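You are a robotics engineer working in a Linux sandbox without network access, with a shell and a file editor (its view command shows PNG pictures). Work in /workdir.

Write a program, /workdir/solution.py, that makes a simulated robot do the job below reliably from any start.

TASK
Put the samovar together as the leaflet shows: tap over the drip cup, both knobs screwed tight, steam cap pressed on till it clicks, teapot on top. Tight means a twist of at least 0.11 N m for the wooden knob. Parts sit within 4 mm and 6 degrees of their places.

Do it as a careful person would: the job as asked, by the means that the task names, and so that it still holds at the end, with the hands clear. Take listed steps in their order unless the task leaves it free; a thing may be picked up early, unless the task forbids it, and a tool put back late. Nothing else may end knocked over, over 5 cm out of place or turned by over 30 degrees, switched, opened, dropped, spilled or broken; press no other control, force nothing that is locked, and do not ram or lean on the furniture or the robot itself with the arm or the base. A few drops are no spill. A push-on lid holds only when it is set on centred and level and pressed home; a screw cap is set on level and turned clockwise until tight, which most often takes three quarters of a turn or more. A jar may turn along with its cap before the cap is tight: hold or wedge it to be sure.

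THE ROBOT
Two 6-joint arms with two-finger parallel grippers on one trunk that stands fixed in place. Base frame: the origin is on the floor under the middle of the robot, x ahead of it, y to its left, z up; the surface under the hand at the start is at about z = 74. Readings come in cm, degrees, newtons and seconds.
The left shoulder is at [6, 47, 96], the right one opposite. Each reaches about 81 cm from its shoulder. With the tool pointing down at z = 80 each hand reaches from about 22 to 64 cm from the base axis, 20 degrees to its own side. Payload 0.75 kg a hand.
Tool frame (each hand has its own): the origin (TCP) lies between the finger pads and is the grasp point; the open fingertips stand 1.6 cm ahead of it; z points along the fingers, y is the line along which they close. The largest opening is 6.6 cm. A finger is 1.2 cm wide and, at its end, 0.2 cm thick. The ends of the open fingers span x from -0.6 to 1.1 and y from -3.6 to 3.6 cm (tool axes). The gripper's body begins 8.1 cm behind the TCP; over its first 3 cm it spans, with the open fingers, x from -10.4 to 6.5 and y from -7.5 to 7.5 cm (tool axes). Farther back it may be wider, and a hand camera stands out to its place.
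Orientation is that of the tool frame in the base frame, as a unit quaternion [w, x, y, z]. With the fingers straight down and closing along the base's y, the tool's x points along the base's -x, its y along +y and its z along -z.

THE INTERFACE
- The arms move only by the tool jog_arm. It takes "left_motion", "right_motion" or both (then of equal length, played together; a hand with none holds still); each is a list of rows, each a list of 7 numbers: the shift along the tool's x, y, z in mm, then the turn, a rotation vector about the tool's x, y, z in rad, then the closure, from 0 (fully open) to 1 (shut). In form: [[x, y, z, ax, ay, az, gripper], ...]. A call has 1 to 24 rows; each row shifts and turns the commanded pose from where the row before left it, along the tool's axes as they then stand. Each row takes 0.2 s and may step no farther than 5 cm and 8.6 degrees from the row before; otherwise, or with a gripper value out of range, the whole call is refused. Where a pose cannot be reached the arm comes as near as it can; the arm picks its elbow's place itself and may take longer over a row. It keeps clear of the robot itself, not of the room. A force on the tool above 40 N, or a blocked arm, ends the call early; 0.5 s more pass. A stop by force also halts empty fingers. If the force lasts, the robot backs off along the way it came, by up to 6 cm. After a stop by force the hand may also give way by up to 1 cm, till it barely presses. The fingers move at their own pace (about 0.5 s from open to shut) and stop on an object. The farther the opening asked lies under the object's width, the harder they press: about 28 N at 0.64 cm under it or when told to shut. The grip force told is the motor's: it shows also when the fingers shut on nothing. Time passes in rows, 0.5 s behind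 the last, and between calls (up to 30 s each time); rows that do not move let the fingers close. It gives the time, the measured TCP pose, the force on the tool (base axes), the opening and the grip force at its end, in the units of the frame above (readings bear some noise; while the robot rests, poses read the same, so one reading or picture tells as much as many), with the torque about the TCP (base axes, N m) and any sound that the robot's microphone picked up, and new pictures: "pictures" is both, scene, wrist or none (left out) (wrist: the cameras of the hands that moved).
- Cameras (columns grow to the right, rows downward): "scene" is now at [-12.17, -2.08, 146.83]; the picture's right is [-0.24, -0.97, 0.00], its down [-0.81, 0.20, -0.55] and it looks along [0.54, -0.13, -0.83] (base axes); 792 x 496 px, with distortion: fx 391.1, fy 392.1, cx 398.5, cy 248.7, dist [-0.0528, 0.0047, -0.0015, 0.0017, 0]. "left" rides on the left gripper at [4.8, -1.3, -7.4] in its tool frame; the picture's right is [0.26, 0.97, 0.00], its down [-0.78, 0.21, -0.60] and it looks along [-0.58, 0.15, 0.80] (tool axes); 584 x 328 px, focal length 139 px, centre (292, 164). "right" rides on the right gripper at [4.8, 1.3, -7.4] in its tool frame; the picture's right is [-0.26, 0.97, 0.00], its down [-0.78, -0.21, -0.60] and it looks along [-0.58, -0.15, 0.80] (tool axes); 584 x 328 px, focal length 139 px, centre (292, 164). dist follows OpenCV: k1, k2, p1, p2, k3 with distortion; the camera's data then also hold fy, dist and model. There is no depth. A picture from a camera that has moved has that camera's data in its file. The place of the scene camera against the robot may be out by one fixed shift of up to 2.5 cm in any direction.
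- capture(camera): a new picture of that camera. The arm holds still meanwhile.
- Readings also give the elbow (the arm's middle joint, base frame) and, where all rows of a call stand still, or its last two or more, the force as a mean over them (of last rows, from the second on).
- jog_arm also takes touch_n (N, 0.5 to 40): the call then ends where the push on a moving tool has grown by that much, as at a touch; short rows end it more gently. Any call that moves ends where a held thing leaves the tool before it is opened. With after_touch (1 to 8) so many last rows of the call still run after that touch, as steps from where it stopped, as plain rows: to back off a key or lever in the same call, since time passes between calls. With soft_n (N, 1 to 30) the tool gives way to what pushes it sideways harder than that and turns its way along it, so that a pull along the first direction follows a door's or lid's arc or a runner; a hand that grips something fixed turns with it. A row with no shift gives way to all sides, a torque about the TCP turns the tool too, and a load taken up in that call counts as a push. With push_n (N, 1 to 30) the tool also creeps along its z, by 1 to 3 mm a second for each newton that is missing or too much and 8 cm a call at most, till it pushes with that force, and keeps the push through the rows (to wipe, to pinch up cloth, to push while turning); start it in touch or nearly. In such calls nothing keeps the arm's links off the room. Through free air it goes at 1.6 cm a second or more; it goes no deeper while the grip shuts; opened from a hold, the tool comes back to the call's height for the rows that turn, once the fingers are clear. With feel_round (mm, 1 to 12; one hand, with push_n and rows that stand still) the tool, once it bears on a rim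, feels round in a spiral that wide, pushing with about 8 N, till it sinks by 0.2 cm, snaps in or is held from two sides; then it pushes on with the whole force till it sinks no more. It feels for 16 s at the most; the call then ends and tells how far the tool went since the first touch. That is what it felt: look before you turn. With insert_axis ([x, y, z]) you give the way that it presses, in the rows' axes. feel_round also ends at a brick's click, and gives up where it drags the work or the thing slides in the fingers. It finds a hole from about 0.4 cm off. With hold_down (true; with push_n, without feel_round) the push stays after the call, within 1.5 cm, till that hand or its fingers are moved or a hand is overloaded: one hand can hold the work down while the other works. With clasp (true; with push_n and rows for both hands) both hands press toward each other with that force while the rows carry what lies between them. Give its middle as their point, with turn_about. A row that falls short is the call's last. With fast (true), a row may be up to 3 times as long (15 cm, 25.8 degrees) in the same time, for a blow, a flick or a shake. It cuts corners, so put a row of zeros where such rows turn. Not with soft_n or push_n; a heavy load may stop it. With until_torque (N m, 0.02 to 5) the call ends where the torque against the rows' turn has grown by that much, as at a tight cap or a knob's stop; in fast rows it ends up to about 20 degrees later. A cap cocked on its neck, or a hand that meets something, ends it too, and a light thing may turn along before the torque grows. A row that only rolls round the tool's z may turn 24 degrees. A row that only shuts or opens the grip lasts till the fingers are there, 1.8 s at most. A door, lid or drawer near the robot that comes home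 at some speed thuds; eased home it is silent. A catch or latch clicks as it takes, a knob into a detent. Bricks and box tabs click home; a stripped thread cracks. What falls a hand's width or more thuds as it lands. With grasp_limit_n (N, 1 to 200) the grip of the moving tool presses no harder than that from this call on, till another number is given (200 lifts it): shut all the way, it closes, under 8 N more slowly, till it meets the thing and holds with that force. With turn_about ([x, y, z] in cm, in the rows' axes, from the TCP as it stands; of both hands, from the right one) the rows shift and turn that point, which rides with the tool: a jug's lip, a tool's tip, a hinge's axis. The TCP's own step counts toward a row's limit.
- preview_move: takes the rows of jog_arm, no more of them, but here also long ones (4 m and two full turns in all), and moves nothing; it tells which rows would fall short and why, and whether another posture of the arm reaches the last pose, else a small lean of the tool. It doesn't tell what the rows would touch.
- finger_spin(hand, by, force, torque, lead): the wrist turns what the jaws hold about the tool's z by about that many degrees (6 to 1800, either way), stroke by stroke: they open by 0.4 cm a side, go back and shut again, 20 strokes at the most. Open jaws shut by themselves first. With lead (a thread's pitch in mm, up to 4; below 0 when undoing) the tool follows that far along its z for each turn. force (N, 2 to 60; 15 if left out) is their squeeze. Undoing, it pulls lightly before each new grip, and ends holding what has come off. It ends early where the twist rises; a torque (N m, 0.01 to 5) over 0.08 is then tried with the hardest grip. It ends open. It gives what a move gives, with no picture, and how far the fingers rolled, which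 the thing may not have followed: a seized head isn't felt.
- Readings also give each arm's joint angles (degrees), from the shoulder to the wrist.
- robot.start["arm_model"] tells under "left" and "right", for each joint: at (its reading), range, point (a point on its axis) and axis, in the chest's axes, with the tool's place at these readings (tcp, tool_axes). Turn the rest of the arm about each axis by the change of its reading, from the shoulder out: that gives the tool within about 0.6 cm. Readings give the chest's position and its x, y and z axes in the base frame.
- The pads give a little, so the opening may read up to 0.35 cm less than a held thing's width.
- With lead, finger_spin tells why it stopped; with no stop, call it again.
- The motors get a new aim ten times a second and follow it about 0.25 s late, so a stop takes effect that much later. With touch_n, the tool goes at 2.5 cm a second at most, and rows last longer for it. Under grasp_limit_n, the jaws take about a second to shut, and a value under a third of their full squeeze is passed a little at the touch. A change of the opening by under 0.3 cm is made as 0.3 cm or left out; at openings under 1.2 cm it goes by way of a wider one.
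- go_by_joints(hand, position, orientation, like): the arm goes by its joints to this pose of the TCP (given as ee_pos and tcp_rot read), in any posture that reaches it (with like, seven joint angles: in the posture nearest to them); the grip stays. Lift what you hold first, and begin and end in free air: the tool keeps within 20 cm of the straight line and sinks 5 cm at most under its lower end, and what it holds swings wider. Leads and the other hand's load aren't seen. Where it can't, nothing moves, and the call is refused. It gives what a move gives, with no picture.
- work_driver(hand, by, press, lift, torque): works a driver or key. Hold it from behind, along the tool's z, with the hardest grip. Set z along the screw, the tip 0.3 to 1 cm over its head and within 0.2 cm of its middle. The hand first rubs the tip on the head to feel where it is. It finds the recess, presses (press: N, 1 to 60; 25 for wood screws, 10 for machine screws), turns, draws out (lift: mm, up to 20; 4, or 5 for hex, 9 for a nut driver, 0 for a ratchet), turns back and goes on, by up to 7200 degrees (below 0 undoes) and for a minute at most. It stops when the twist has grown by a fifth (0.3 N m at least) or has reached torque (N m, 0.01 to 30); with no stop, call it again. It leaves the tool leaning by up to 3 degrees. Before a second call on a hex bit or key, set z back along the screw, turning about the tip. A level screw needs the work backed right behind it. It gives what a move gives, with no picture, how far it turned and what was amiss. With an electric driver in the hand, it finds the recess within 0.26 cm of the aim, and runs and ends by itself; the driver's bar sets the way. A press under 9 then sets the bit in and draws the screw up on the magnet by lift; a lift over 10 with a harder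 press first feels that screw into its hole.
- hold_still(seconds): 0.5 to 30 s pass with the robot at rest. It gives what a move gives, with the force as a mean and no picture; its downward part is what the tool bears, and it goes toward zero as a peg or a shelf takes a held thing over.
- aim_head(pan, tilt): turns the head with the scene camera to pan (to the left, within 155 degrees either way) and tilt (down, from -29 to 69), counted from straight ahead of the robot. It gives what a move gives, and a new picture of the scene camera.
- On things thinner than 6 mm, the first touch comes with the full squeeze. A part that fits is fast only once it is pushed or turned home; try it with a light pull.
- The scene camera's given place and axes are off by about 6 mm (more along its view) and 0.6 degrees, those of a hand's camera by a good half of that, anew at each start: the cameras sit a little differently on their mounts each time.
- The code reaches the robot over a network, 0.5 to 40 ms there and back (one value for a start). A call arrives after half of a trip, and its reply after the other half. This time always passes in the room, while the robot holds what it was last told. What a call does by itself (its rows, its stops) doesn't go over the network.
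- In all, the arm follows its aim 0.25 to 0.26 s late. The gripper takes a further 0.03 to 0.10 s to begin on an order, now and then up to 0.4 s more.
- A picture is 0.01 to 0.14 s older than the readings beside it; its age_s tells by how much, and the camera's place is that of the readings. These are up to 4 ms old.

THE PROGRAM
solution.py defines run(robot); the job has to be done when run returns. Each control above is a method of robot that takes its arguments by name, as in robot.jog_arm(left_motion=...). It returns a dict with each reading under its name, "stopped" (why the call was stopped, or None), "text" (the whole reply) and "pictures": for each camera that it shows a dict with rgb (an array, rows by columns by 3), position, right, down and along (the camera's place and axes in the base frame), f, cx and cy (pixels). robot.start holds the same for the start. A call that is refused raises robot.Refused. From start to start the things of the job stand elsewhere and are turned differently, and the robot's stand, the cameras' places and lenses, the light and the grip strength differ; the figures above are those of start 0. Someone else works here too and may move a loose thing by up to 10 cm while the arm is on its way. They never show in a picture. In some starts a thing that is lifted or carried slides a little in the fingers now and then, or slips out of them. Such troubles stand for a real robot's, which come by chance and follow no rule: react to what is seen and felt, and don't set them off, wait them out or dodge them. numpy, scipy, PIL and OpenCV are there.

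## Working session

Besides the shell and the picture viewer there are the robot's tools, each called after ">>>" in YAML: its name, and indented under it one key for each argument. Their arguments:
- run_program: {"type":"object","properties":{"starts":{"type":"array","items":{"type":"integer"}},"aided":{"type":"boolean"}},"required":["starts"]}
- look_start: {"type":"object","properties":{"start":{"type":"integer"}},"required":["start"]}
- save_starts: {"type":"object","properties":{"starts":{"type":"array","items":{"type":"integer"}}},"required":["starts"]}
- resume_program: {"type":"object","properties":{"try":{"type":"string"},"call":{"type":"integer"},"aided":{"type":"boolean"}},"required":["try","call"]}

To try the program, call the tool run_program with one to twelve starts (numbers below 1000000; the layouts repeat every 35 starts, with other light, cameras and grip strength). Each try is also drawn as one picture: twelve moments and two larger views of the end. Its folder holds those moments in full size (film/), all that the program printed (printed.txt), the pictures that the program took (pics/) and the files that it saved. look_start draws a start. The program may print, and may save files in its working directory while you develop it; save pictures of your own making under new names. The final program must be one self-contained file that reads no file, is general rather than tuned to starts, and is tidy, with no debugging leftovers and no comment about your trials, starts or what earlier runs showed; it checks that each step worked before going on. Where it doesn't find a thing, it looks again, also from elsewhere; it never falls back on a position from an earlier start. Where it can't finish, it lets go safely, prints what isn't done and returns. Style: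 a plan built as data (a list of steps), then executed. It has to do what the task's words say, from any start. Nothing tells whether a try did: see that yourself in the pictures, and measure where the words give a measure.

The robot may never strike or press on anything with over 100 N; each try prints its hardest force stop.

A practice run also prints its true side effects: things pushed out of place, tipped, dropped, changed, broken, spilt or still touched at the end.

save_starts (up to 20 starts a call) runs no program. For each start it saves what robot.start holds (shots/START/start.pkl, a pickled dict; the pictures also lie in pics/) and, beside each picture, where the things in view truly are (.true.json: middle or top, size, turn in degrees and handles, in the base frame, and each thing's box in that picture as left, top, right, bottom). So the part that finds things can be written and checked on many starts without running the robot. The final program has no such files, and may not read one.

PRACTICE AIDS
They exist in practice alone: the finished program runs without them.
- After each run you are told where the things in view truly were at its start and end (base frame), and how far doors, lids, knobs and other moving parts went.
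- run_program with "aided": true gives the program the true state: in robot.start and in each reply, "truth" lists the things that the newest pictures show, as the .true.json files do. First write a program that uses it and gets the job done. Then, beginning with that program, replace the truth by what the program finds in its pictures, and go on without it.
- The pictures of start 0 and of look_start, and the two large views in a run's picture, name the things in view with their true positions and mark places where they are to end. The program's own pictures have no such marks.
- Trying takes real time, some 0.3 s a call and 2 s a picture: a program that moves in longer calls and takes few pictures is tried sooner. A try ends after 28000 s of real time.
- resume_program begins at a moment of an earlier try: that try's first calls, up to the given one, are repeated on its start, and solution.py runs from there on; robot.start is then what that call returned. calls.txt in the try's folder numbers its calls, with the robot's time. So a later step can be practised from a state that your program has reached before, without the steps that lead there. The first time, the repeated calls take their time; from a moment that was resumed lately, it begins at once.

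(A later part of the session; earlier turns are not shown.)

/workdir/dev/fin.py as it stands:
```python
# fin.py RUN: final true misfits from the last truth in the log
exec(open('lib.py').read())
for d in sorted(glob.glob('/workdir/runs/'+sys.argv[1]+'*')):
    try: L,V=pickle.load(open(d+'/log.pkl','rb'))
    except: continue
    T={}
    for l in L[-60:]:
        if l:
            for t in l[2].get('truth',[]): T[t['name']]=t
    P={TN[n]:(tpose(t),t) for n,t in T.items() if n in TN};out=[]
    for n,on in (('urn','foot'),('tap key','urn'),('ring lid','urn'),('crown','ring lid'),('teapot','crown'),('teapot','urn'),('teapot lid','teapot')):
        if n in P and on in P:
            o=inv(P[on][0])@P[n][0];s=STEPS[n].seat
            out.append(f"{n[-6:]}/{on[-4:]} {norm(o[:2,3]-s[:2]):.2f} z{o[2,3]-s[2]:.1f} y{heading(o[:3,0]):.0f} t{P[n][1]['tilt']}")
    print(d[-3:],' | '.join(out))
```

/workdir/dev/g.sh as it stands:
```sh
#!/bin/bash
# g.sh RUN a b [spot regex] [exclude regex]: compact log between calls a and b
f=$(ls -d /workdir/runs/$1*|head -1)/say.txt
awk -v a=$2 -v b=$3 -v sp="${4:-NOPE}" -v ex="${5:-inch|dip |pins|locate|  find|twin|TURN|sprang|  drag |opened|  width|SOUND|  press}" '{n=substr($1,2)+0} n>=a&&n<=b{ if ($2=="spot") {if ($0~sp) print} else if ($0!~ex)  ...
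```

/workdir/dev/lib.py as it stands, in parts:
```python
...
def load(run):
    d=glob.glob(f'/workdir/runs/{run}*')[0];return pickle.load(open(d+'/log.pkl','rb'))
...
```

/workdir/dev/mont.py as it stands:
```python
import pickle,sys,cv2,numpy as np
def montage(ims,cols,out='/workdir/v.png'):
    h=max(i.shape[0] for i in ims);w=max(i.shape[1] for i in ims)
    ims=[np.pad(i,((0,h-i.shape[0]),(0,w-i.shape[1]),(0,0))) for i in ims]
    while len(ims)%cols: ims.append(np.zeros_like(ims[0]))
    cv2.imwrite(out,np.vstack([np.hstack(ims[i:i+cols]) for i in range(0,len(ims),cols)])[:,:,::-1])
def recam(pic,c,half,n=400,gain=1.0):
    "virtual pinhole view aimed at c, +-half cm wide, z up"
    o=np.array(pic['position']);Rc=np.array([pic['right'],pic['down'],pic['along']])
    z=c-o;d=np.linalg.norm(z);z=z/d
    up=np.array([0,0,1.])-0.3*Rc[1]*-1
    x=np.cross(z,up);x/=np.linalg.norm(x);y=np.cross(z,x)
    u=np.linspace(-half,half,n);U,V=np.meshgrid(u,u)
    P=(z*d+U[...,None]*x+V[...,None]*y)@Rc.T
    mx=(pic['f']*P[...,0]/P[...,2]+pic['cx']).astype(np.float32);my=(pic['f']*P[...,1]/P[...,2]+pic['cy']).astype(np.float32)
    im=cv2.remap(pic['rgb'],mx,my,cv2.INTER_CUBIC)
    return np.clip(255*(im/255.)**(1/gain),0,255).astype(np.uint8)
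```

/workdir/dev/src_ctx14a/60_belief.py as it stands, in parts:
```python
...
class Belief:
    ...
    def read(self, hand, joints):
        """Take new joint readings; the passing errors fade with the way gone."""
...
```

```bash
cd /workdir/dev; python3 fin.py 043 | sed 's/ z-\?[0-9.]*//g; s/ t0//g' | cut -c1-150; grep -E "STEP tap|STEP ring" ../runs/043_start22[368]/say.txt
```

```text
223 urn/foot 0.05 y-2 | ng lid/urn 0.14 y-0 | crown/ lid 0.10 y-34 | teapot/rown 0.27 y34 | teapot/urn 0.38 y-0 | ot lid/apot 0.10 y-147
224 urn/foot 0.22 y0 | ap key/urn 0.11 y179 | ng lid/urn 0.22 y-1 | crown/ lid 0.20 y-155 | teapot/rown 0.04 y155 | teapot/urn 0.14 y-1 | ot lid/apot 
225 urn/foot 0.06 y-2 | ap key/urn 0.13 y-180 | ng lid/urn 0.06 y-0 | crown/ lid 0.10 y110 | teapot/rown 0.06 y-109 | teapot/urn 0.04 y1 | ot lid/apot
226 urn/foot 0.17 y0 | ap key/urn 0.16 y150 | ng lid/urn 0.03 y3 | crown/ lid 0.22 y-158 | teapot/rown 0.32 y156 | teapot/urn 0.31 y1 | ot lid/apot 0.
227 urn/foot 0.03 y-1 | ap key/urn 0.08 y179 | ng lid/urn 0.16 y-0 | crown/ lid 0.14 y127 | teapot/rown 0.14 y-127 | teapot/urn 0.15 y-0 | ot lid/apot
228 urn/foot 0.08 y-2 | ap key/urn 0.05 y-6 | ng lid/urn 0.24 y-1 | crown/ lid 0.22 y155 | teapot/rown 0.36 y-152 | teapot/urn 0.41 y2 | ot lid/apot 0
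229 urn/foot 0.12 y-2 | ap key/urn 0.07 y180 | ng lid/urn 0.18 y-1 | crown/ lid 0.14 y-101 | teapot/rown 0.19 y102 | teapot/urn 0.23 y-0 | ot lid/apot
230 urn/foot 25.67 y-30 | ap key/urn 24.88 y-9 | ng lid/urn 43.58 y29 | crown/ lid 27.03 y-175 | teapot/rown 14.28 y13 | teapot/urn 62.25 y-133 | ot l
231 urn/foot 0.22 y-0 | ap key/urn 0.04 y2 | ng lid/urn 0.23 y-2 | crown/ lid 0.22 y-115 | teapot/rown 0.18 y118 | teapot/urn 0.21 y1 | ot lid/apot 0.
232 urn/foot 0.10 y0 | ap key/urn 0.05 y-178 | ng lid/urn 0.10 y1 | crown/ lid 0.14 y61 | teapot/rown 0.11 y-62 | teapot/urn 0.18 y0 | ot lid/apot 0.1
233 urn/foot 0.01 y-1 | ap key/urn 0.07 y-179 | ng lid/urn 0.22 y-0 | crown/ lid 0.10 y101 | teapot/rown 0.05 y-101 | teapot/urn 0.11 y-0 | ot lid/apo
234 urn/foot 0.06 y0 | ap key/urn 0.07 y1 | ng lid/urn 0.19 y-2 | crown/ lid 0.00 y-55 | teapot/rown 0.05 y56 | teapot/urn 0.18 y-1 | ot lid/apot 0.06
../runs/043_start223/say.txt:[295] STEP tap key t 529.1
../runs/043_start223/say.txt:[340] STEP tap key t 598.5
../runs/043_start223/say.txt:[384] STEP ring lid t 728.2
../runs/043_start226/say.txt:[273] STEP tap key t 457.7
../runs/043_start226/say.txt:[289] STEP tap key t 485.3
../runs/043_start226/say.txt:[337] STEP ring lid t 548.1
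../runs/043_start228/say.txt:[316] STEP tap key t 550.6
../runs/043_start228/say.txt:[353] STEP ring lid t 603.6
```

```bash
cd /workdir/dev; W=150 ./g.sh 043_start223 295 338 "tap key|urn" "inch|pins|locate|  find|twin|turn " | tail -44; cat > tr.py <<'E'
# tr.py RUN a b hand name...: true poses call by call
exec(open('lib.py').read())
L,V=load(sys.argv[1]);h=sys.argv[4]
for i in range(int(sys.argv[2]),int(sys.argv[3])+1):
    r=L[i-1][2];T=[t for t in r.get('truth',[]) if any(n in t['name'] for n in sys.argv[5:])]
    print(i,r[h+'_ee_pos'],r[h+'_contact_force'],r[h+'_width'],*[(t['centre'],t['tilt'],int(t['yaw'])) for t in T],r.get('heard') or '')
E
python3 tr.py 043_start223 318 335 left "tap key" urn
```

```text
[295] yaw doubt urn 0.7609977359914681
[295] misfit urn [-0. 0.03 0.03 0.34 0.01 -0.67] T c [35.7, 3.5, 88.3] tilt 0 yaw -108.0 be [-0.4 -0.25 0.01]
[295] aside 0.023277551780624534
[295] STEP tap key t 529.1
[295] LEG tap key left cost 1.7 True [49. 44. 74.] -> [27. 6. 83.] yaw 72 lean 0 tilt 0
[300] spot tap key ok d19 sh0.72 n77/78 sur0.8 [-0.17 0.04 -0.] [-0.2 0. -4.2] tf [0.51 0.25 -0.05] yaw 179 tilt 0
[302] spot tap key ok d16 sh0.68 n79/81 sur1.1 [-0.05 -0.05 0.13] [-0.2 -0.3 -2.9] tf [0.45 0.34 -0.18] yaw 180 tilt 0
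[306] pick tap key left miss [0.08 0.04 -0.04 0. -0. 0.] [-4.82 29.95 100.98 1.86 47.88 -46.42] T c [49.0, 43.9, 77.1] tilt 0 yaw 40.0 be [-0.41 -0.31
[308] width 0.49
[311] spot tap key BAD d13 sh0.43 n46/45 sur0.2 [-0.05 0.07 -0.] [0.5 0.3 -0.] tf [0.49 0.24 -0.] yaw -180 tilt 0
[311] spot tap key BAD d13 sh0.44 n44/45 sur0.1 [-0.06 0.02 0.11] [0.1 0.3 0.2] tf [0.5 0.29 -0.12] yaw 180 tilt 0
[311] in hand [-0.04 -0.02 0.05 0.24 0.04 -0.] T c [48.9, 44.0, 79.9] tilt 0 yaw 42.0 be [-0.44 -0.31 0.]
[311] safe way True
[314] spot urn ok d26 sh0.47 n195/197 sur0.5 [-0.12 -0.09 0.08] [-0.3 0.4 0.2] tf [0.55 0.35 -0.06] yaw -1 tilt 0
[314] spot tap key ok d13 sh0.51 n42/45 sur3.9 [-0.39 -0.15 0.09] [-1.4 4.4 -0.3] tf [0.82 0.54 -0.36] yaw -179 tilt 1
[316] spot urn ok d25 sh0.46 n171/174 sur0.3 [-0.04 0.04 0.04] [0.1 0.1 -0.2] tf [0.46 0.21 -0.03] yaw -0 tilt 0
[316] spot tap key BAD d13 sh0.37 n41/42 sur0.5 [-0. -0.04 0.06] [-0.2 0.5 -0.3] tf [0.61 0.59 -0.67] yaw -179 tilt 5
[316] spot tap key BAD d14 sh0.36 n40/42 sur0.7 [0.03 -0.05 -0.2] [-2.5 0.1 0.1] tf [0.57 0.59 -0.4] yaw -180 tilt 5
[317] settled [0.11 -0.12 3.02 -0.69 -0.61 -0.19] T c [27.9, 6.1, 89.1] tilt 6 yaw -107.0 be [-0.6 -0.47 0.58]
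[318] dip 0.2 0.05 F 2.96
[319] dip 0.4 0.21 F 3.6
[320] dip 0.6 0.34 F 4.74
[321] dip 0.8 0.64 F 3.19
[322] dip 1.0 0.98 F 3.32
[323] dip 1.2 1.09 F 3.18
[324] dip 1.4 1.26 F 2.74
[324] poke [0. 0.] True [-0.29 -0.14 1.76 0.42 0.06 -0.5] T c [27.5, 6.1, 87.9] tilt 5 yaw -108.0 be [-0.59 -0.49 0.52]
[324] sunk 0.59
[327] dip 0.2 0.11 F 3.58
[328] dip 0.4 0.16 F 3.89
[329] dip 0.6 0.30 F 3.79
[330] dip 0.8 0.64 F 3.0
[330] down [-0.14 -0.03 0.02 0.18 -0.06 -0.11]
[332] SOUND heard: thud, thud
[332] opened [0.01 -0. 0.03 0.54 -3.82 0.05]
[333] SOUND heard: thud
[334] spot urn ok d26 sh0.56 n147/152 sur2.2 [0.26 0.03 0.04] [-0.2 0.1 8.3] tf [0.39 0.33 -0.04] yaw -1 tilt 0
[334] spot tap key BAD d19 sh0.17 n66/65 sur2.3 [0.21 0.29 -0.02] [-0.5 1.1 -0.8] tf [16.6 52.06 -82.2] yaw 52 tilt 99
[334] spot tap key BAD d18 sh0.23 n69/65 sur1.0 [-0.01 0.57 0.1] [-5.1 2.3 6.6] tf [16.82 51.78 -82.32] yaw 45 tilt 99
[334] UNCONFIRMED tap key
[338] spot urn ok d86 sh0.78 n289/292 sur0.9 [0.13 -0. -0.09] [-0. 0.2 -0.1] tf [0.47 0.37 0.09] yaw -1 tilt 0
[338] spot tap key BAD d76 sh0.22 n68/68 sur1.6 [-0.05 0.31 -0.01] [-0.7 -0.2 -0.5] 
[338] spot tap key BAD d76 sh0.25 n78/68 sur3.5 [0.94 0.71 0.71] [-13.8 3.1 -1.5] 
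[338] TROUBLE the tap key is not where it was left
318 [27.58, 5.21, 91.97] [-1.2, 2.3, 3.6] 0.49 ([35.7, 3.5, 88.3], 0, -107) ([27.9, 6.1, 89.1], 6, -107) 
319 [27.48, 5.19, 91.8] [-1.2, 2.2, 3.7] 0.49 ([35.5, 3.6, 88.3], 2, -107) ([27.8, 6.1, 88.9], 5, -107) 
320 [27.42, 5.14, 91.67] [-2.6, 2.2, 5.3] 0.49 ([35.3, 3.6, 88.3], 3, -107) ([27.7, 6.1, 88.8], 5, -107) 
321 [27.27, 5.13, 91.37] [-1.4, 2.4, 3.0] 0.49 ([35.0, 3.6, 88.3], 5, -107) ([27.6, 6.0, 88.5], 5, -108) 
322 [27.25, 5.18, 91.03] [-2.2, 2.9, 2.1] 0.49 ([34.7, 3.8, 88.3], 7, -107) ([27.5, 6.1, 88.2], 5, -108) 
323 [27.28, 5.19, 90.91] [-2.4, 2.1, 2.6] 0.49 ([34.6, 3.9, 88.3], 8, -107) ([27.5, 6.1, 88.0], 5, -108) 
324 [27.29, 5.13, 90.74] [-1.5, 0.7, 3.2] 0.49 ([34.4, 3.9, 88.2], 10, -107) ([27.5, 6.1, 87.9], 5, -108) 
325 [27.9, 5.52, 89.98] [2.1, -1.3, 5.2] 0.49 ([35.7, 3.1, 88.4], 1, -104) ([28.2, 6.5, 87.1], 6, -107) 
326 [27.57, 5.31, 89.64] [0.3, 0.1, 4.7] 0.49 ([35.7, 3.1, 88.3], 0, -100) ([27.9, 6.3, 86.7], 5, -107) 
327 [27.53, 5.33, 89.53] [-1.6, 2.3, 3.4] 0.49 ([35.6, 3.2, 88.3], 1, -100) ([27.8, 6.3, 86.7], 5, -107) 
328 [27.49, 5.31, 89.48] [-1.9, 2.0, 4.0] 0.49 ([35.6, 3.2, 88.3], 1, -100) ([27.8, 6.3, 86.6], 5, -107) 
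329 [27.49, 5.24, 89.34] [-1.0, 0.6, 4.9] 0.49 ([35.5, 3.3, 88.3], 2, -100) ([27.8, 6.2, 86.4], 5, -107) 
330 [27.42, 5.25, 88.99] [-1.5, 1.4, 3.0] 0.49 ([35.2, 3.4, 88.3], 5, -100) ([27.7, 6.2, 86.1], 5, -107) 
331 [27.43, 5.23, 89.03] [-1.1, -0.5, 2.7] 0.49 ([35.2, 3.4, 88.3], 4, -100) ([27.7, 6.2, 86.2], 5, -107) 
332 [27.42, 5.13, 89.04] [-0.5, 0.7, 0.4] 1.6 ([35.8, 3.1, 88.3], 0, -100) ([23.0, 44.4, 2.7], 91, 129) thud, thud
333 [27.47, 5.18, 94.01] [-0.5, -0.2, -1.4] 1.6 ([35.8, 3.1, 88.3], 0, -100) ([41.5, 58.7, 0.8], 99, 132) thud
334 [27.47, 5.18, 94.01] [-0.5, -0.2, -1.4] 1.6 ([35.8, 3.1, 88.3], 0, -100) ([41.5, 58.7, 0.8], 99, 132) thud
335 [25.68, 8.75, 97.74] [2.2, -2.9, -0.5] 1.6 ([35.8, 3.1, 88.3], 0, -100) ([41.5, 58.7, 0.8], 99, 132) 
```

```bash
cd /workdir/dev; wc -l src/*.py; cat src/88_approach.py
```

```text
    12 src/00_head.py
    89 src/10_geometry.py
    69 src/20_kinematics.py
    74 src/30_marks.py
   188 src/40_vision.py
   130 src/50_parts.py
    38 src/55_hand.py
   137 src/60_belief.py
   125 src/65_room.py
   172 src/70_arm.py
    61 src/75_grips.py
   154 src/77_finder.py
    22 src/78_plan.py
   214 src/80_rig.py
   116 src/82_survey.py
   315 src/85_planner.py
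   131 src/88_approach.py
   303 src/90_hands.py
   171 src/95_job.py
  2521 total
# ---------------------------------------------------------------- approach

POKES = np.array([(0, 0)] * 2 + [turn(Z, angle)[:2, 0] * .27 for angle in (0, 180, 60, 240, 120, 300)]
                 + [turn(Z, angle)[:2, 0] * .48 for angle in range(30, 390, 60)])
THREAD, PITCH = .6, .1  # cm that a knob goes down while it is screwed on, and in one turn
TIPPING = 1.7  # N on the tap that begin to tip the urn
SUNK = .11  # cm by which a knob on its stud lies lower than on the stud's tip


class Approach:
    """A held part on its way down into a seat that is depth deep, at a place in the frame of what it goes onto."""

    def __init__(self, rig, hand, name, onto, place, depth):
        self.rig, self.belief, self.arm = rig, rig.belief, rig.arms[hand]
        self.name, self.onto, self.place, self.depth = name, onto, place, depth
        self.gives_way = bool(onto) and STEPS[name].finish == 'drop'

    @property
    def goal(self):
        return self.belief.pose(self.onto) @ self.place

    @property
    def height(self):
        return self.belief.pose(self.name)[2, 3] - self.goal[2, 3]

    def tool(self, height, aside=(0, 0)):
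        """The tool's pose that has the part so high over its goal."""
        return shift(aside, height) @ self.goal @ inv(self.belief.offsets[self.name])

    def settle(self, tool, across, up):
        self.arm.settle(tool, self.belief.offsets[self.name][:3, 3], across, up)
        say('  settled', between(self.goal, self.belief.pose(self.name)) * [1, 1, 1, 57, 57, 57], true_gap(self.rig, self.name))  #dev

    def watch(self, creep):
        """Look, and insist that a place on the table is still free, or else that part and foot are where they are believed."""
        shows = self.rig.watch(self.arm.hand, self.name, creep)
        if not self.onto:
            if gaps_to(self.name, self.goal[None], self.rig.things([self.name]))[0] < .5:
                raise Trouble(f'the place for the {self.name} is taken')
        elif not shows:
            raise Trouble(f'the {self.name} does not hang as it was taken')
        elif self.rig.foot_astray():
            raise Trouble('the foot has moved')

    def hover(self):
        self.arm.glide(self.tool(self.depth + 1))
        self.watch(.03)

    def aim(self, aside=(0, 0), across=.07):
        """Come to where a dip leads to the seat's mouth, or so far aside from it."""
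        start = self.arm.before_dip(self.tool(self.depth - .12, aside), .62)
        self.arm.glide(start)
        self.settle(start, across, .2)

    def poke(self, aside, deep=.5):
        """Let the part down till it is so deep inside the seat, or on its rim. False: it pushed a seat that gives way."""
        self.aim(aside)
        free = self.arm.dip(self.height - self.depth + deep, TIPPING if self.gives_way else 6.)
        say('  poke', aside, free, between(self.goal, self.belief.pose(self.name)) * [1, 1, 1, 57, 57, 57], true_gap(self.rig, self.name))  #dev
        return free or not self.gives_way

    def find_mouth(self):
        """Poke round about, short of the seat's bottom, till the part sinks past the rim; returns how far aside that was."""
        deep, steady = min(.5, self.depth - .24), True
        for count, aside in enumerate(POKES):
            if count % 3 == 0 or not steady:
                self.hover()
            steady = self.poke(aside, deep)
            say(f'  sunk {self.depth - self.height:.2f}')  #dev
            if not steady:
                self.belief.loosen(self.onto, spread(.08, .02, .2, 2))
            elif self.depth - self.height > .66 * deep:
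                return aside
        raise Trouble(f'the {self.name} does not go in')

    def insert(self):
        """Lower the part till it is nearly home; a ledge on the way is taken as a second mouth."""
        for _ in range(2):
            aside = self.find_mouth()
            for _ in range(int(2.5 * self.depth)):
                if self.height > .85:
                    self.arm.glide(self.tool(max(self.height - .7, .5), aside), free=False)
            if self.height < 1:
                return
            self.depth = self.height
        raise Trouble(f'the {self.name} sticks')

    def set_down(self, height, centred):
        """Bring the part to so high over its goal; where its seat will not centre it, the arm has to."""
        if self.depth:
            self.insert()
        else:
            self.hover()
            self.aim(across=.3)
        if self.onto and PARTS[self.name].shape.radius > SMALL:
            self.watch(.03)
            if lean(inv(self.goal) @ self.belief.pose(self.name)) > 6 or self.height > 1.2:
                raise Trouble(f'the {self.name} has caught on its seat')
        if centred:
            self.settle(self.tool(height), .07, .1)
        else:
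            self.arm.dip(self.height - height, resistance=3)

    def hooked(self):
        """Whether the lid comes along when the knob is lifted a little; if so, both are set down again."""
        lid, down = self.belief.pose(self.onto), self.arm.tool
        self.arm.glide(raised(down, .9), free=False)
        picture = self.rig.picture(self.arm.hand)
        lifted = refine(picture, LID, raised(lid, .2), lid, spread(.2, .4, 3, 2), self.rig.things([self.onto]))[0]
        say('  hooked?', ((lifted - lid) @ self.place)[2, 3], self.arm.tool[2, 3] - down[2, 3], true_gap(self.rig, self.onto))  #dev
        if ((lifted - lid) @ self.place)[2, 3] < .35:
            return False
        self.arm.glide(raised(down, -.1), free=False)
        return True

    def catch_thread(self):
        """Set a knob on its stud. It is on if it sinks deeper than it did beside the hole, or if it holds the lid."""
        self.hover()
        sideways, outward = unit(self.arm.tool[:2, 1]), self.goal[:2, 3] - self.belief.pose(self.onto)[:2, 3]
        self.poke(np.copysign(.6, sideways @ outward) * sideways)
        self.belief.gauge(self.name, self.onto, self.belief.pose(self.name)[:3, 3], Z, self.depth - self.height, .02)
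        on_tip = self.arm.joints
        for aside in POKES:
            if self.hooked():
                return
            self.hover()
            self.poke(aside)
            say(f'  sunk {self.belief.tool(self.arm.hand, on_tip)[0][2, 3] - self.arm.tool[2, 3]:.2f}')  #dev
            if self.belief.tool(self.arm.hand, on_tip)[0][2, 3] - self.arm.tool[2, 3] > SUNK:
                return
        raise Trouble(f'the {self.name} does not find its stud')
```

```bash
cd /workdir/dev; cat src/90_hands.py src/95_job.py
```

```text
# ---------------------------------------------------------------- handling

ON_TABLE, HELD_BY = spread(50, .03, .2, 500), spread(.2, 50, 500, 500)
RELEASE_HEIGHTS = {'drop': .35, 'rest': .25, 'centre': .25, 'stand': -.15}  # cm over the seat
STROKE = 170.  # degrees that the wrist rolls either way
FREE_TURN, MOST_TURN = 1950, 2900  # degrees
RISING, TIGHT = .04, .155  # N m beyond the wrist's friction
LEAN_PER_TWIST = 1.8  # cm for a N m
SCREW_PUSH = .25  # cm by which the hand aims under the knob while it turns it
HARDEST_PRESS = 32.  # N
LEAN_PER_PUSH = .025  # cm for a N
UNPRESSED = .3  # cm that a cap stands over its seat before it snaps on
SHUT = .12  # cm of opening under which the fingers are empty


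class Worker(Planner):
    """Picks parts up, carries them and sets them down, looking before each touch."""

    def __init__(self, robot):
        super().__init__(robot)
        self.held = None

    def forget(self, name):
        """Give up what is believed of a part, so that it is searched for anew; one that bears others stays under them."""
        if not self.belief.riders(name):
            if self.belief.parents[name] in PARTS:
                self.last_seats[name] = self.belief.offsets[name]
            self.belief.hang(name, None)
            self.known = [other for other in self.known if other != name]

    def rest_on_seat(self, name):
        """Take it as known that a part is down on its seat, however it is turned."""
        step = STEPS[name]
        seat = raised(self.seat(name), THREAD * (step.finish == 'screw'))
        seat = seat @ turn(Z, turn_from(seat, self.belief.pose(name)))
        self.belief.pin(name, step.onto, seat, spread(50 if step.finish == 'centre' else .15, .05, 1, 500))

    def lose(self, name):
        """A part has left the fingers: it lies in its seat if it was just over that, else who knows where."""
        step = STEPS[name]
        offset = (self.belief.pose(name) - self.seat(name))[:3, 3] if step.onto in self.done else np.full(3, np.inf)
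        self.belief.hang(name, step.onto if norm(offset[:2]) < 3 else None)
        if self.belief.parents[name]:
            self.belief.loosen(name, spread(.4 + norm(offset[:2]) / 2, 3, 5, 3))
            self.rest_on_seat(name)
        if norm(offset[:2]) > 1.5 or offset[2] > step.depth + 1:
            self.forget(name)

    def confirm(self, hand, name):
        """Look whether a part that has left the fingers lies where it is believed; in doubt, with the head too."""
        if self.look(hand, name) is False and not self.belief.riders(name):
            say('UNCONFIRMED', name)  #dev
            if not self.overlook(name):
                self.forget(name)
                raise Trouble(f'the {name} is not where it was left')

    def check(self, hand, name):
        """Look, and insist that a part on the table is about where it was believed."""
        before = self.belief.pose(name)
        if not self.look(hand, name) and not self.belief.parents[name]:
            self.forget(name)
            raise Trouble(f'the {name} does not show where it was')
        self.need_all()
        moved = between(before, self.belief.pose(name))
        if norm(moved[:2]) > 2 or norm(moved[3:]) > .2:
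            raise Trouble(f'the {name} has moved')

    def grasp(self, name, leg):
        arm, grips, belief = self.arms[leg.hand], leg.grips, self.belief

        def tool(height=0.):
            return raised(belief.pose(name) @ leg.grip, height)

        self.need_all()
        self.failed.append(tool())
        arm.set_fingers(grips.opening)
        self.go(leg.hand, belief.readings_for(leg.hand, tool(grips.rise + 1)))
        self.check(leg.hand, name)
        arm.glide(tool(grips.rise - 2))
        self.check(leg.hand, name)
        arm.settle(tool(grips.rise - 2), PAD, across=.13, up=.3)
        arm.glide(tool(.1))
        arm.settle(tool(), PAD, across=.15, tries=6)
        say('  pick', name, leg.hand, 'miss', between(arm.tool, tool()), arm.joints, true_gap(self, name))  #dev
        self.handled.add(name)
        if norm(between(arm.tool, tool())[:3]) > .8:
            raise Trouble(f'the hand does not get at the {name}')
        arm.bear(0)
        width = arm.set_fingers(0)
        say('  width', width)  #dev
        if not max(grips.width - .6, SHUT) < width < grips.width + 1:
            self.forget(name)
            raise Trouble(f'the fingers missed the {name}')
        self.failed.pop()
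        self.last_seats.pop(name, None)
        belief.hang(name, leg.hand)
        belief.loosen(name, spread(.15, .1, 1.5, 1.5))

    def drag(self, name, leg):
        """Turn a part on its seat, or slide it on the table, bearing some of its weight."""
        arm, belief, under = self.arms[leg.hand], self.belief, self.belief.parents[name]
        place = inv(belief.pose(under)) @ leg.goal
        self.grasp(name, leg)
        leg = leg._replace(goal=belief.pose(under) @ place)
        arm.bear(min(leg.grips.load, 2 if under else HEAVY))
        for share in (0, .8, .5):
            behind = (arm.aim - arm.aims_for(arm.joints)) * [1, 0, 0, 1, 0, 1] * share
            step = between(belief.pose(name), leg.goal)
            count = int(max(norm(step[:2]), 15 * abs(step[5])) / .6) + 2
            poses = slid(belief.pose(name), leg.goal, np.arange(1, count + 1) / count) @ inv(belief.offsets[name])
            for piece in np.array_split(poses, count // 12 + 1):
                arm.send(arm.aims_for(np.array([belief.readings_for(leg.hand, pose) for pose in piece])) + behind)
                say('  drag', between(leg.goal, belief.pose(name)) * [1, 1, 1, 57, 57, 57], self.reply[leg.hand + '_width'], self.reply[leg.hand + '_contact_force'])  #dev
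        belief.loosen(name, spread(.1, .1, 1, 2) if under else spread(.4, .2, 1, 6))
        if under == 'urn':
            belief.loosen(under, spread(.05, .02, .2, 6))
        self.let_go(name, leg, under)
        if under:
            self.rest_on_seat(name)
        self.look(leg.hand, name)
        say('  dragged', between(leg.goal, belief.pose(name)) * [1, 1, 1, 57, 57, 57], true_gap(self, name))  #dev

    def lift(self, name, leg):
        arm, belief = self.arms[leg.hand], self.belief
        lifted = raised(arm.tool, 3)
        belief.loads[leg.hand] = leg.grips.load
        arm.bear(leg.grips.load)
        for _ in range(3):
            if arm.tool[2, 3] < lifted[2, 3] - .7:
                arm.glide(lifted)
        self.held = name, leg
        point = apply(belief.pose(name) @ leg.grip, PAD[None])[0]
        belief.gauge(name, leg.hand, point, arm.tool[:3, 1], (arm.tool[:3, 3] - point) @ arm.tool[:3, 1], .04)
        if PARTS[name].turns != ANY_TURN:
            squared = belief.turn_doubt(name, leg.hand) < (20 if PARTS[name].shape is KEY else 4.5)
            belief.loosen(name, spin(belief.pose(name), 20 if squared else 8))
            if squared:
                belief.align(name, leg.hand, arm.tool @ inv(leg.grip), .8)
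        self.watch(leg.hand, name, 0)
        say('  in hand', between(inv(leg.grip), belief.offsets[name]) * [1, 1, 1, 57, 57, 57], true_gap(self, name))  #dev

    def fasten(self, name):
        """Take it as known that a part is fixed on its seat."""
        self.held = None
        self.belief.enter(name, shift(STEPS[name].seat), spread(.02, .04, .2, .1), STEPS[name].onto)

    def screw(self, name, leg, free_turn):
        """Turn a knob on its stud: by whole strokes for free_turn degrees, then little by little till it is tight.

        Each new grip is centred on the stud. The twist would turn the lid along, so the hand leans the other way as it grows.
        """
        arm, lid = self.arms[leg.hand], self.belief.pose(STEPS[name].onto)
        self.fasten(name)
        self.belief.loosen(STEPS[name].onto, spread(.1, .02, .2, 20))
        self.belief.loosen('urn', spread(.05, .02, .2, 4))
        arm.bear(0)
        toward = inv(jacobian(chain(leg.hand, arm.joints)))[:5, :3]
        against = unit(np.cross(Z, arm.tool[:3, 3] - lid[:3, 3]))
        stud = np.r_[arm.tool[:2, 3], min(arm.tool[2, 3], (self.seat(name) @ leg.grip)[2, 3] + THREAD - .2)]
        easy, turned, twists, twist = arm.aim[:5], 0, [], 0
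        while twist < TIGHT:
            if turned > MOST_TURN:
                self.belief.hang(name, leg.hand)
                self.held = name, leg
                raise Trouble(f'the {name} does not get tight')
            if arm.aim[5] > STROKE - (60 if twist > RISING else 5):
                arm.send(np.r_[easy, arm.aim[5] - 7 * twist][None])
                place = arm.tool[:3, 3] if twist > RISING else stud - Z * PITCH * turned / 360
                arm.set_fingers(leg.grips.width + 1)
                arm.roll(-STROKE)
                say('  sprang', arm.tool[:3, 3] - place)  #dev
                easy = easy + .7 * toward @ (place - arm.tool[:3, 3])
                arm.settle(shift(place - arm.tool[:3, 3]) @ arm.tool, across=.17, up=.3)
                if arm.set_fingers(0) < leg.grips.width - .6:
                    self.forget(name)
                    raise Trouble(f'the {name} has come off its stud')
            step = min(STROKE - arm.aim[5], 3 if twist > RISING else max(free_turn - turned, 6))
            pushing = easy + toward @ (against * LEAN_PER_TWIST * twist * (twist > RISING) - Z * SCREW_PUSH)
            if step > 6:
                arm.roll(arm.aim[5] + step, pushing, until_torque=2 * TIGHT)
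            else:
                arm.roll(arm.aim[5] + step, pushing)
            turned += step
            easy = easy + toward @ against * ((stud - arm.tool[:3, 3]) @ against) * min(step / 60, .4)
            twists.append(self.reply[leg.hand + '_wrist_torque'][2])
            twist = np.mean(twists[-3:]) - min(np.median(twists), .05)
            if twist > RISING or step > 6: say(f'  TURN {turned:.0f} {twists[-1]} {twist:.3f}', self.reply[leg.hand + '_contact_force'], arm.tool[:3, 3] - self.belief.pose(name)[:3, 3], self.reply[leg.hand + '_width'])  #dev
        self.fastened.append(name)

    def press(self, name, hand):
        """Push a cap down with the tips of the shut fingers, harder and harder, till a snap is heard.

        The push would tip the urn, so the hand leans toward its middle as the push grows.
        """
        arm, snaps = self.arms[hand], self.snaps
        self.look(hand)
        arm.set_fingers(0)
        tip = np.array([.18 - np.clip(3 * arm.tool[2, 0], -.5, .5), 0, 1.6])
        top = self.seat(name)[:3, 3] + Z * (PARTS[name].shape.height + UNPRESSED)
        start = arm.before_dip(shift(top - apply(arm.tool, tip[None])[0]) @ arm.tool, .62)
        arm.glide(start)
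        arm.settle(start, tip, .1, .2)
        arm.dip(1.5, resistance=4)
        touching, place, leaning = arm.joints, arm.tool[:3, 3], 0
        inward = unit((self.belief.pose('urn')[:3, 3] - top) * [1, 1, 0])
        toward = inv(jacobian(chain(hand, touching)))[:, :3] @ inward
        for push in np.arange(8, 1.6 * HARDEST_PRESS, 2):
            if self.snaps == snaps and arm.upthrust < HARDEST_PRESS and apply(arm.tool, tip[None])[0, 2] > top[2] - .8:
                leaning += .5 * (place - arm.tool[:3, 3]) @ inward
                arm.bear(-push, touching + toward * (leaning + LEAN_PER_PUSH * (push - 8)))
                say('  press', arm.upthrust, arm.tool[2, 3], self.reply[hand + '_contact_force'], apply(arm.tool, tip[None])[0] - top)  #dev
        arm.bear(0, touching)
        arm.glide(raised(arm.tool, 3), free=False)
        arm.set_fingers(PARTS[name].grips[0].opening)
        self.belief.loosen('urn', spread(.05, .02, .2, 2))
        if self.snaps == snaps:
            raise Trouble(f'the {name} does not click')

    def let_go(self, name, leg, onto):
        arm, belief = self.arms[leg.hand], self.belief
        self.held = None
        if belief.parents[name] == leg.hand:
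            belief.hang(name, onto)
            belief.loosen(name, spread(.2, .15, 2, 1))
        else:
            belief.pin(name, leg.hand, shift((arm.tool @ inv(leg.grip) - belief.pose(name))[:3, 3]) @ belief.pose(name), HELD_BY)
        if onto is None:
            belief.pin(name, None, leg.goal, ON_TABLE)
        belief.loads[leg.hand] = 0
        arm.bear(0)
        arm.set_fingers(min(self.reply[leg.hand + '_width'] + 1.1, leg.grips.opening))
        say('  opened', between(belief.pose(name) @ leg.grip, arm.tool) * [1, 1, 1, 57, 57, 57])  #dev
        arm.glide(raised(arm.tool, leg.grips.rise), pace=.5, free=False)

    def deliver(self, name, leg):
        """Take the held part to the leg's end, and leave it there."""
        belief, snaps, self.held = self.belief, self.snaps, (name, leg)
        step = STEPS[name] if leg.final else Step(name, None, None, 0., 'stand')
        place, thread = inv(belief.pose(step.onto)) @ leg.goal, THREAD * (step.finish == 'screw')
        approach = Approach(self, leg.hand, name, step.onto, raised(place, thread), step.depth - thread)
        self.go(leg.hand, belief.readings_for(leg.hand, approach.tool(step.depth + 2.5)))
        approach.watch(.1)
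        if step.finish == 'screw':
            approach.catch_thread()
            self.screw(name, leg, FREE_TURN)
        elif step.finish == 'press':
            approach.insert()
        else:
            approach.set_down(RELEASE_HEIGHTS[step.finish], step.finish == 'centre')
        say('  down', between(approach.goal, belief.pose(name)) * [1, 1, 1, 57, 57, 57])  #dev
        felt_home = leg.final and approach.height < .5 and PARTS[name].shape.radius < SMALL
        self.let_go(name, leg, step.onto)
        if felt_home and name not in self.fastened:
            self.rest_on_seat(name)
        if step.finish == 'press':
            if self.snaps == snaps:
                self.press(name, leg.hand)
            self.fasten(name)
            self.fastened.append(name)
        self.confirm(leg.hand, step.onto if name in self.fastened else name)
        say('  placed', name, between(approach.goal, belief.pose(name)) * [1, 1, 1, 57, 57, 57], true_gap(self, name))  #dev

    def screw_on(self, name, leg):
        """Finish a knob that was left on its stud."""
        self.grasp(name, leg)
        self.screw(name, leg, 0)
        self.let_go(name, leg, STEPS[name].onto)
        self.look(leg.hand, STEPS[name].onto)

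    def carry(self, name, leg):
        """Take a part along one leg of its way. A wide one will hide its seat, so that is looked at first."""
        say('LEG', name, leg.hand, f'cost {leg.cost:.1f}', leg.final, self.belief.pose(name)[:3, 3].round(), '->', leg.goal[:3, 3].round(), f'yaw {heading(leg.goal[:3, 0]):.0f} lean {lean(leg.goal):.0f} tilt {180 - lean(leg.goal @ leg.grip):.0f}')  #dev
        onto = STEPS[name].onto if leg.final else None
        place = inv(self.belief.pose(onto)) @ leg.goal
        if onto and PARTS[name].shape.radius > 6 and not self.belief.parents[name]:
            self.go(leg.hand, self.belief.readings_for(leg.hand, raised(leg.goal @ leg.grip, STEPS[name].depth + 1)))
            self.look(leg.hand)
        if onto and self.foot_astray():
            raise Trouble('the foot has moved')
        self.grasp(name, leg)
        self.lift(name, leg)
        self.deliver(name, leg._replace(goal=self.belief.pose(onto) @ place))

    def recover(self):
        """After trouble: get both hands empty and clear of all things."""
        for hand, arm in self.arms.items():
            name, leg = self.held if self.held and self.held[1].hand == hand else (None, None)
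            width, lost = self.reply[hand + '_width'], []
            if name and width < max(leg.grips.width - .6, SHUT):
                name = self.held = None
            if not name:
                lost = [part for part in PARTS if self.belief.parents.get(part) == hand]
                for part in lost:
                    self.lose(part)
                self.belief.loads[hand] = arm.load = 0
                if width < WIDEST - .3:
                    arm.set_fingers(min(width + 1.5, WIDEST))
            if clearance(*arm_balls(hand, arm.joints, hand_balls(width)), self.things()) < 2 or arm.adrift:
                arm.glide(raised(arm.tool, 6), free=False)
            if name:
                self.deliver(name, self.leg_aside(name, leg))
            for part in set(lost) & set(self.known):
                self.confirm(hand, part)
# ---------------------------------------------------------------- the job

TRIES = 10
ELBOW_ROOM = Shape(20, [], [(0, 0, 13, 0, 20)])


class Builder(Worker):
    """Carries out the steps of the plan."""

    def unblock(self, name, plan, keep_clear, depth):
        """Move aside a part that leaves plan no room for this one. False: there is none."""
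        other = self.blocker(name, plan) if depth < 2 else None
        if other:
            self.stage(other, keep_clear + [(ELBOW_ROOM, shift(self.belief.pose(name)[:2, 3], TABLE))], depth + 1)
        return bool(other)

    def stage(self, name, keep_clear, depth=0, insist=True):
        """Move a part till it can be taken straight to its seat when its turn comes; returns that last leg."""
        def plan(without=()):
            return self.next_leg(name, without, keep_clear)

        for _ in range(6):
            leg = plan()
            if leg.final or np.isinf(leg.cost) and not insist:
                return leg
            if np.isfinite(leg.cost):
                self.carry(name, leg)
            elif not np.allclose(self.lifting_place(name), self.belief.pose(name)):
                self.slide(name, self.lifting_place(name), keep_clear, depth)
            elif not self.unblock(name, plan, keep_clear, depth):
                break
        raise Trouble(f'no way leads the {name} to its seat')

    def stage_all(self, name, path, keep_clear):
        """Clear a part's path, and make sure that it will put no other part out of reach."""
        for other in self.loose():
            pose = self.belief.pose(other)
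            if other not in (name, 'foot'):
                in_the_way = gaps_to(name, path, [(PARTS[other].shape, pose)]).min() < 1.2
                self.stage(other, keep_clear, insist=in_the_way or name != 'foot')

    def slide(self, name, goal, keep_clear=(), depth=0):
        def plan(without=()):
            return self.slide_leg(name, goal, without)

        path = slid(self.belief.pose(name), goal, np.linspace(0, 1, 16))
        keep_clear = list(keep_clear) + [(PARTS[name].shape, pose) for pose in path]
        if depth == 0:
            self.stage_all(name, path, keep_clear)
        for _ in range(4):
            leg = plan()
            if np.isfinite(leg.cost):
                say('SLIDE', name, leg.hand, f'cost {leg.cost:.1f}', leg.final, self.belief.pose(name)[:3, 3], f'yaw {heading(self.belief.pose(name)[:3, 0]):.0f} ->', leg.goal[:3, 3], f'yaw {heading(leg.goal[:3, 0]):.0f} tilt {180 - lean(leg.goal @ leg.grip):.0f}')  #dev
                return self.drag(name, leg)
            if not self.unblock(name, plan, keep_clear, depth):
                break
        raise Trouble(f'no room to take hold of the {name}')

    def set_up(self, name):
        """Slide the foot till it stands where both hands can build on it."""
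        for _ in range(7):
            if not self.choose_site():
                return self.done.append(name)
            self.slide(name, self.site)
        raise Trouble(f'the {name} does not follow')

    def bring(self, name):
        if name in self.twins and PARTS[name].turns == ONE_WAY:
            self.overlook()
        if name == 'urn':
            self.stage_all(name, self.seat(name)[None], [])
        on_its_stud = STEPS[name].finish == 'screw' and self.belief.parents[name] == STEPS[name].onto
        (self.screw_on if on_its_stud else self.carry)(name, self.stage(name, []))

    def seated(self, name, strictness):
        """Whether a part is down on its seat, however it is turned."""
        step = STEPS[name]
        if self.belief.parents[name] != step.onto or step.finish in ('screw', 'press'):
            return name in self.fastened
        unsure = PARTS[name].turns == ONE_WAY and self.belief.turn_doubt(name, step.onto) > 1.3
        say('  yaw doubt', name, self.belief.turn_doubt(name, step.onto))  #dev
        if step.finish == 'centre' or unsure:
            self.overlook()
        offset = inv(self.seat(name)) @ self.belief.pose(name)
        say('  misfit', name, between(np.eye(4), offset) * [1, 1, 1, 57, 57, 57], true_gap(self, name))  #dev
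        if (offset[2, 3] > .45 or lean(offset) > 4.5 or norm(offset[:2, 3]) > 1.2) and not self.belief.riders(name):
            return False
        self.rest_on_seat(name)
        aside = norm((self.belief.pose(name) - self.seat(name))[:2, 3])
        say('  aside', aside)  #dev
        return step.finish != 'centre' or aside < .4 * max(strictness, .6) or bool(self.belief.riders(name))

    def turned(self, name):
        """A part's turn against the samovar, whose heading lies between those of its foot and its urn."""
        part, urn = (turn_from(self.belief.pose('foot'), self.belief.pose(each)) for each in (name, 'urn'))
        return part - .67 * urn * ('urn' in self.done)

    def askew(self, name):
        """By how many degrees a seated part is turned from how it ought to be."""
        turns = PARTS[name].turns
        return 0 if turns == ANY_TURN else min(wrap(self.turned(name) - np.array(turns)), key=abs)

    def put(self, name):
        """Bring a part to its seat, and set it right there, to within a share of what the task allows. False: it was so."""
        self.done = [other for other in self.done if other != name]
        for count, strictness in enumerate((.5, .5, .65, .8, 1)):
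            if not self.seated(name, strictness):
                self.bring(name)
            elif abs(self.askew(name)) > 6 * strictness:
                self.slide(name, self.belief.pose(name) @ turn(Z, -self.askew(name)), depth=2)
            else:
                if PARTS[name].turns == ANY_TURN:
                    self.belief.offsets[name] = self.belief.offsets[name] @ turn(Z, -self.turned(name))
                self.done.append(name)
                return count > 0
        raise Trouble(f'the {name} does not sit well')

    def do(self, step):
        if self.missing():
            self.survey()
        if self.foot_astray():
            self.done.remove('foot')
        if 'foot' not in self.done:
            self.set_up('foot')
        if step.onto:
            self.put(step.part)
        for _ in range(4):
            if not any([self.put(name) for name in step.disturbs]):
                return
        raise Trouble('setting one part right keeps turning another')

    def attempt(self, step):
        """Carry out a step, mending what goes wrong on the way. False: it can't be done."""
        for tries in range(TRIES):
            try:
                if tries:
                    self.recover()
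                if tries % 3 == 2:
                    self.overlook()
                checkpoint(self, step)  #dev
                self.do(step)
                return True
            except Trouble as trouble:
                say('TROUBLE', trouble)  #dev
                print(f'{step.part}: {trouble}')
        return False

    def withdraw(self):
        """End with both hands empty and parked; what can't be put aside is lowered till it touches, and let go."""
        for tries in range(TRIES):
            try:
                if self.held and tries > 2:
                    (name, leg), self.held = self.held, None
                    self.arms[leg.hand].dip(self.belief.pose(name)[2, 3] - TABLE)
                self.recover()
                for hand in HANDS:
                    self.park(hand)
                return
            except Trouble as trouble:
                print(f'withdrawing: {trouble}')


def run(robot):
    builder = Builder(robot)
    builder.wake()
    for step in PLAN:
        if not builder.attempt(step):
            break
    builder.withdraw()
    undone = builder.loose()
    print('Not done: ' + ', '.join(undone) if undone else 'The samovar is put together.')
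```

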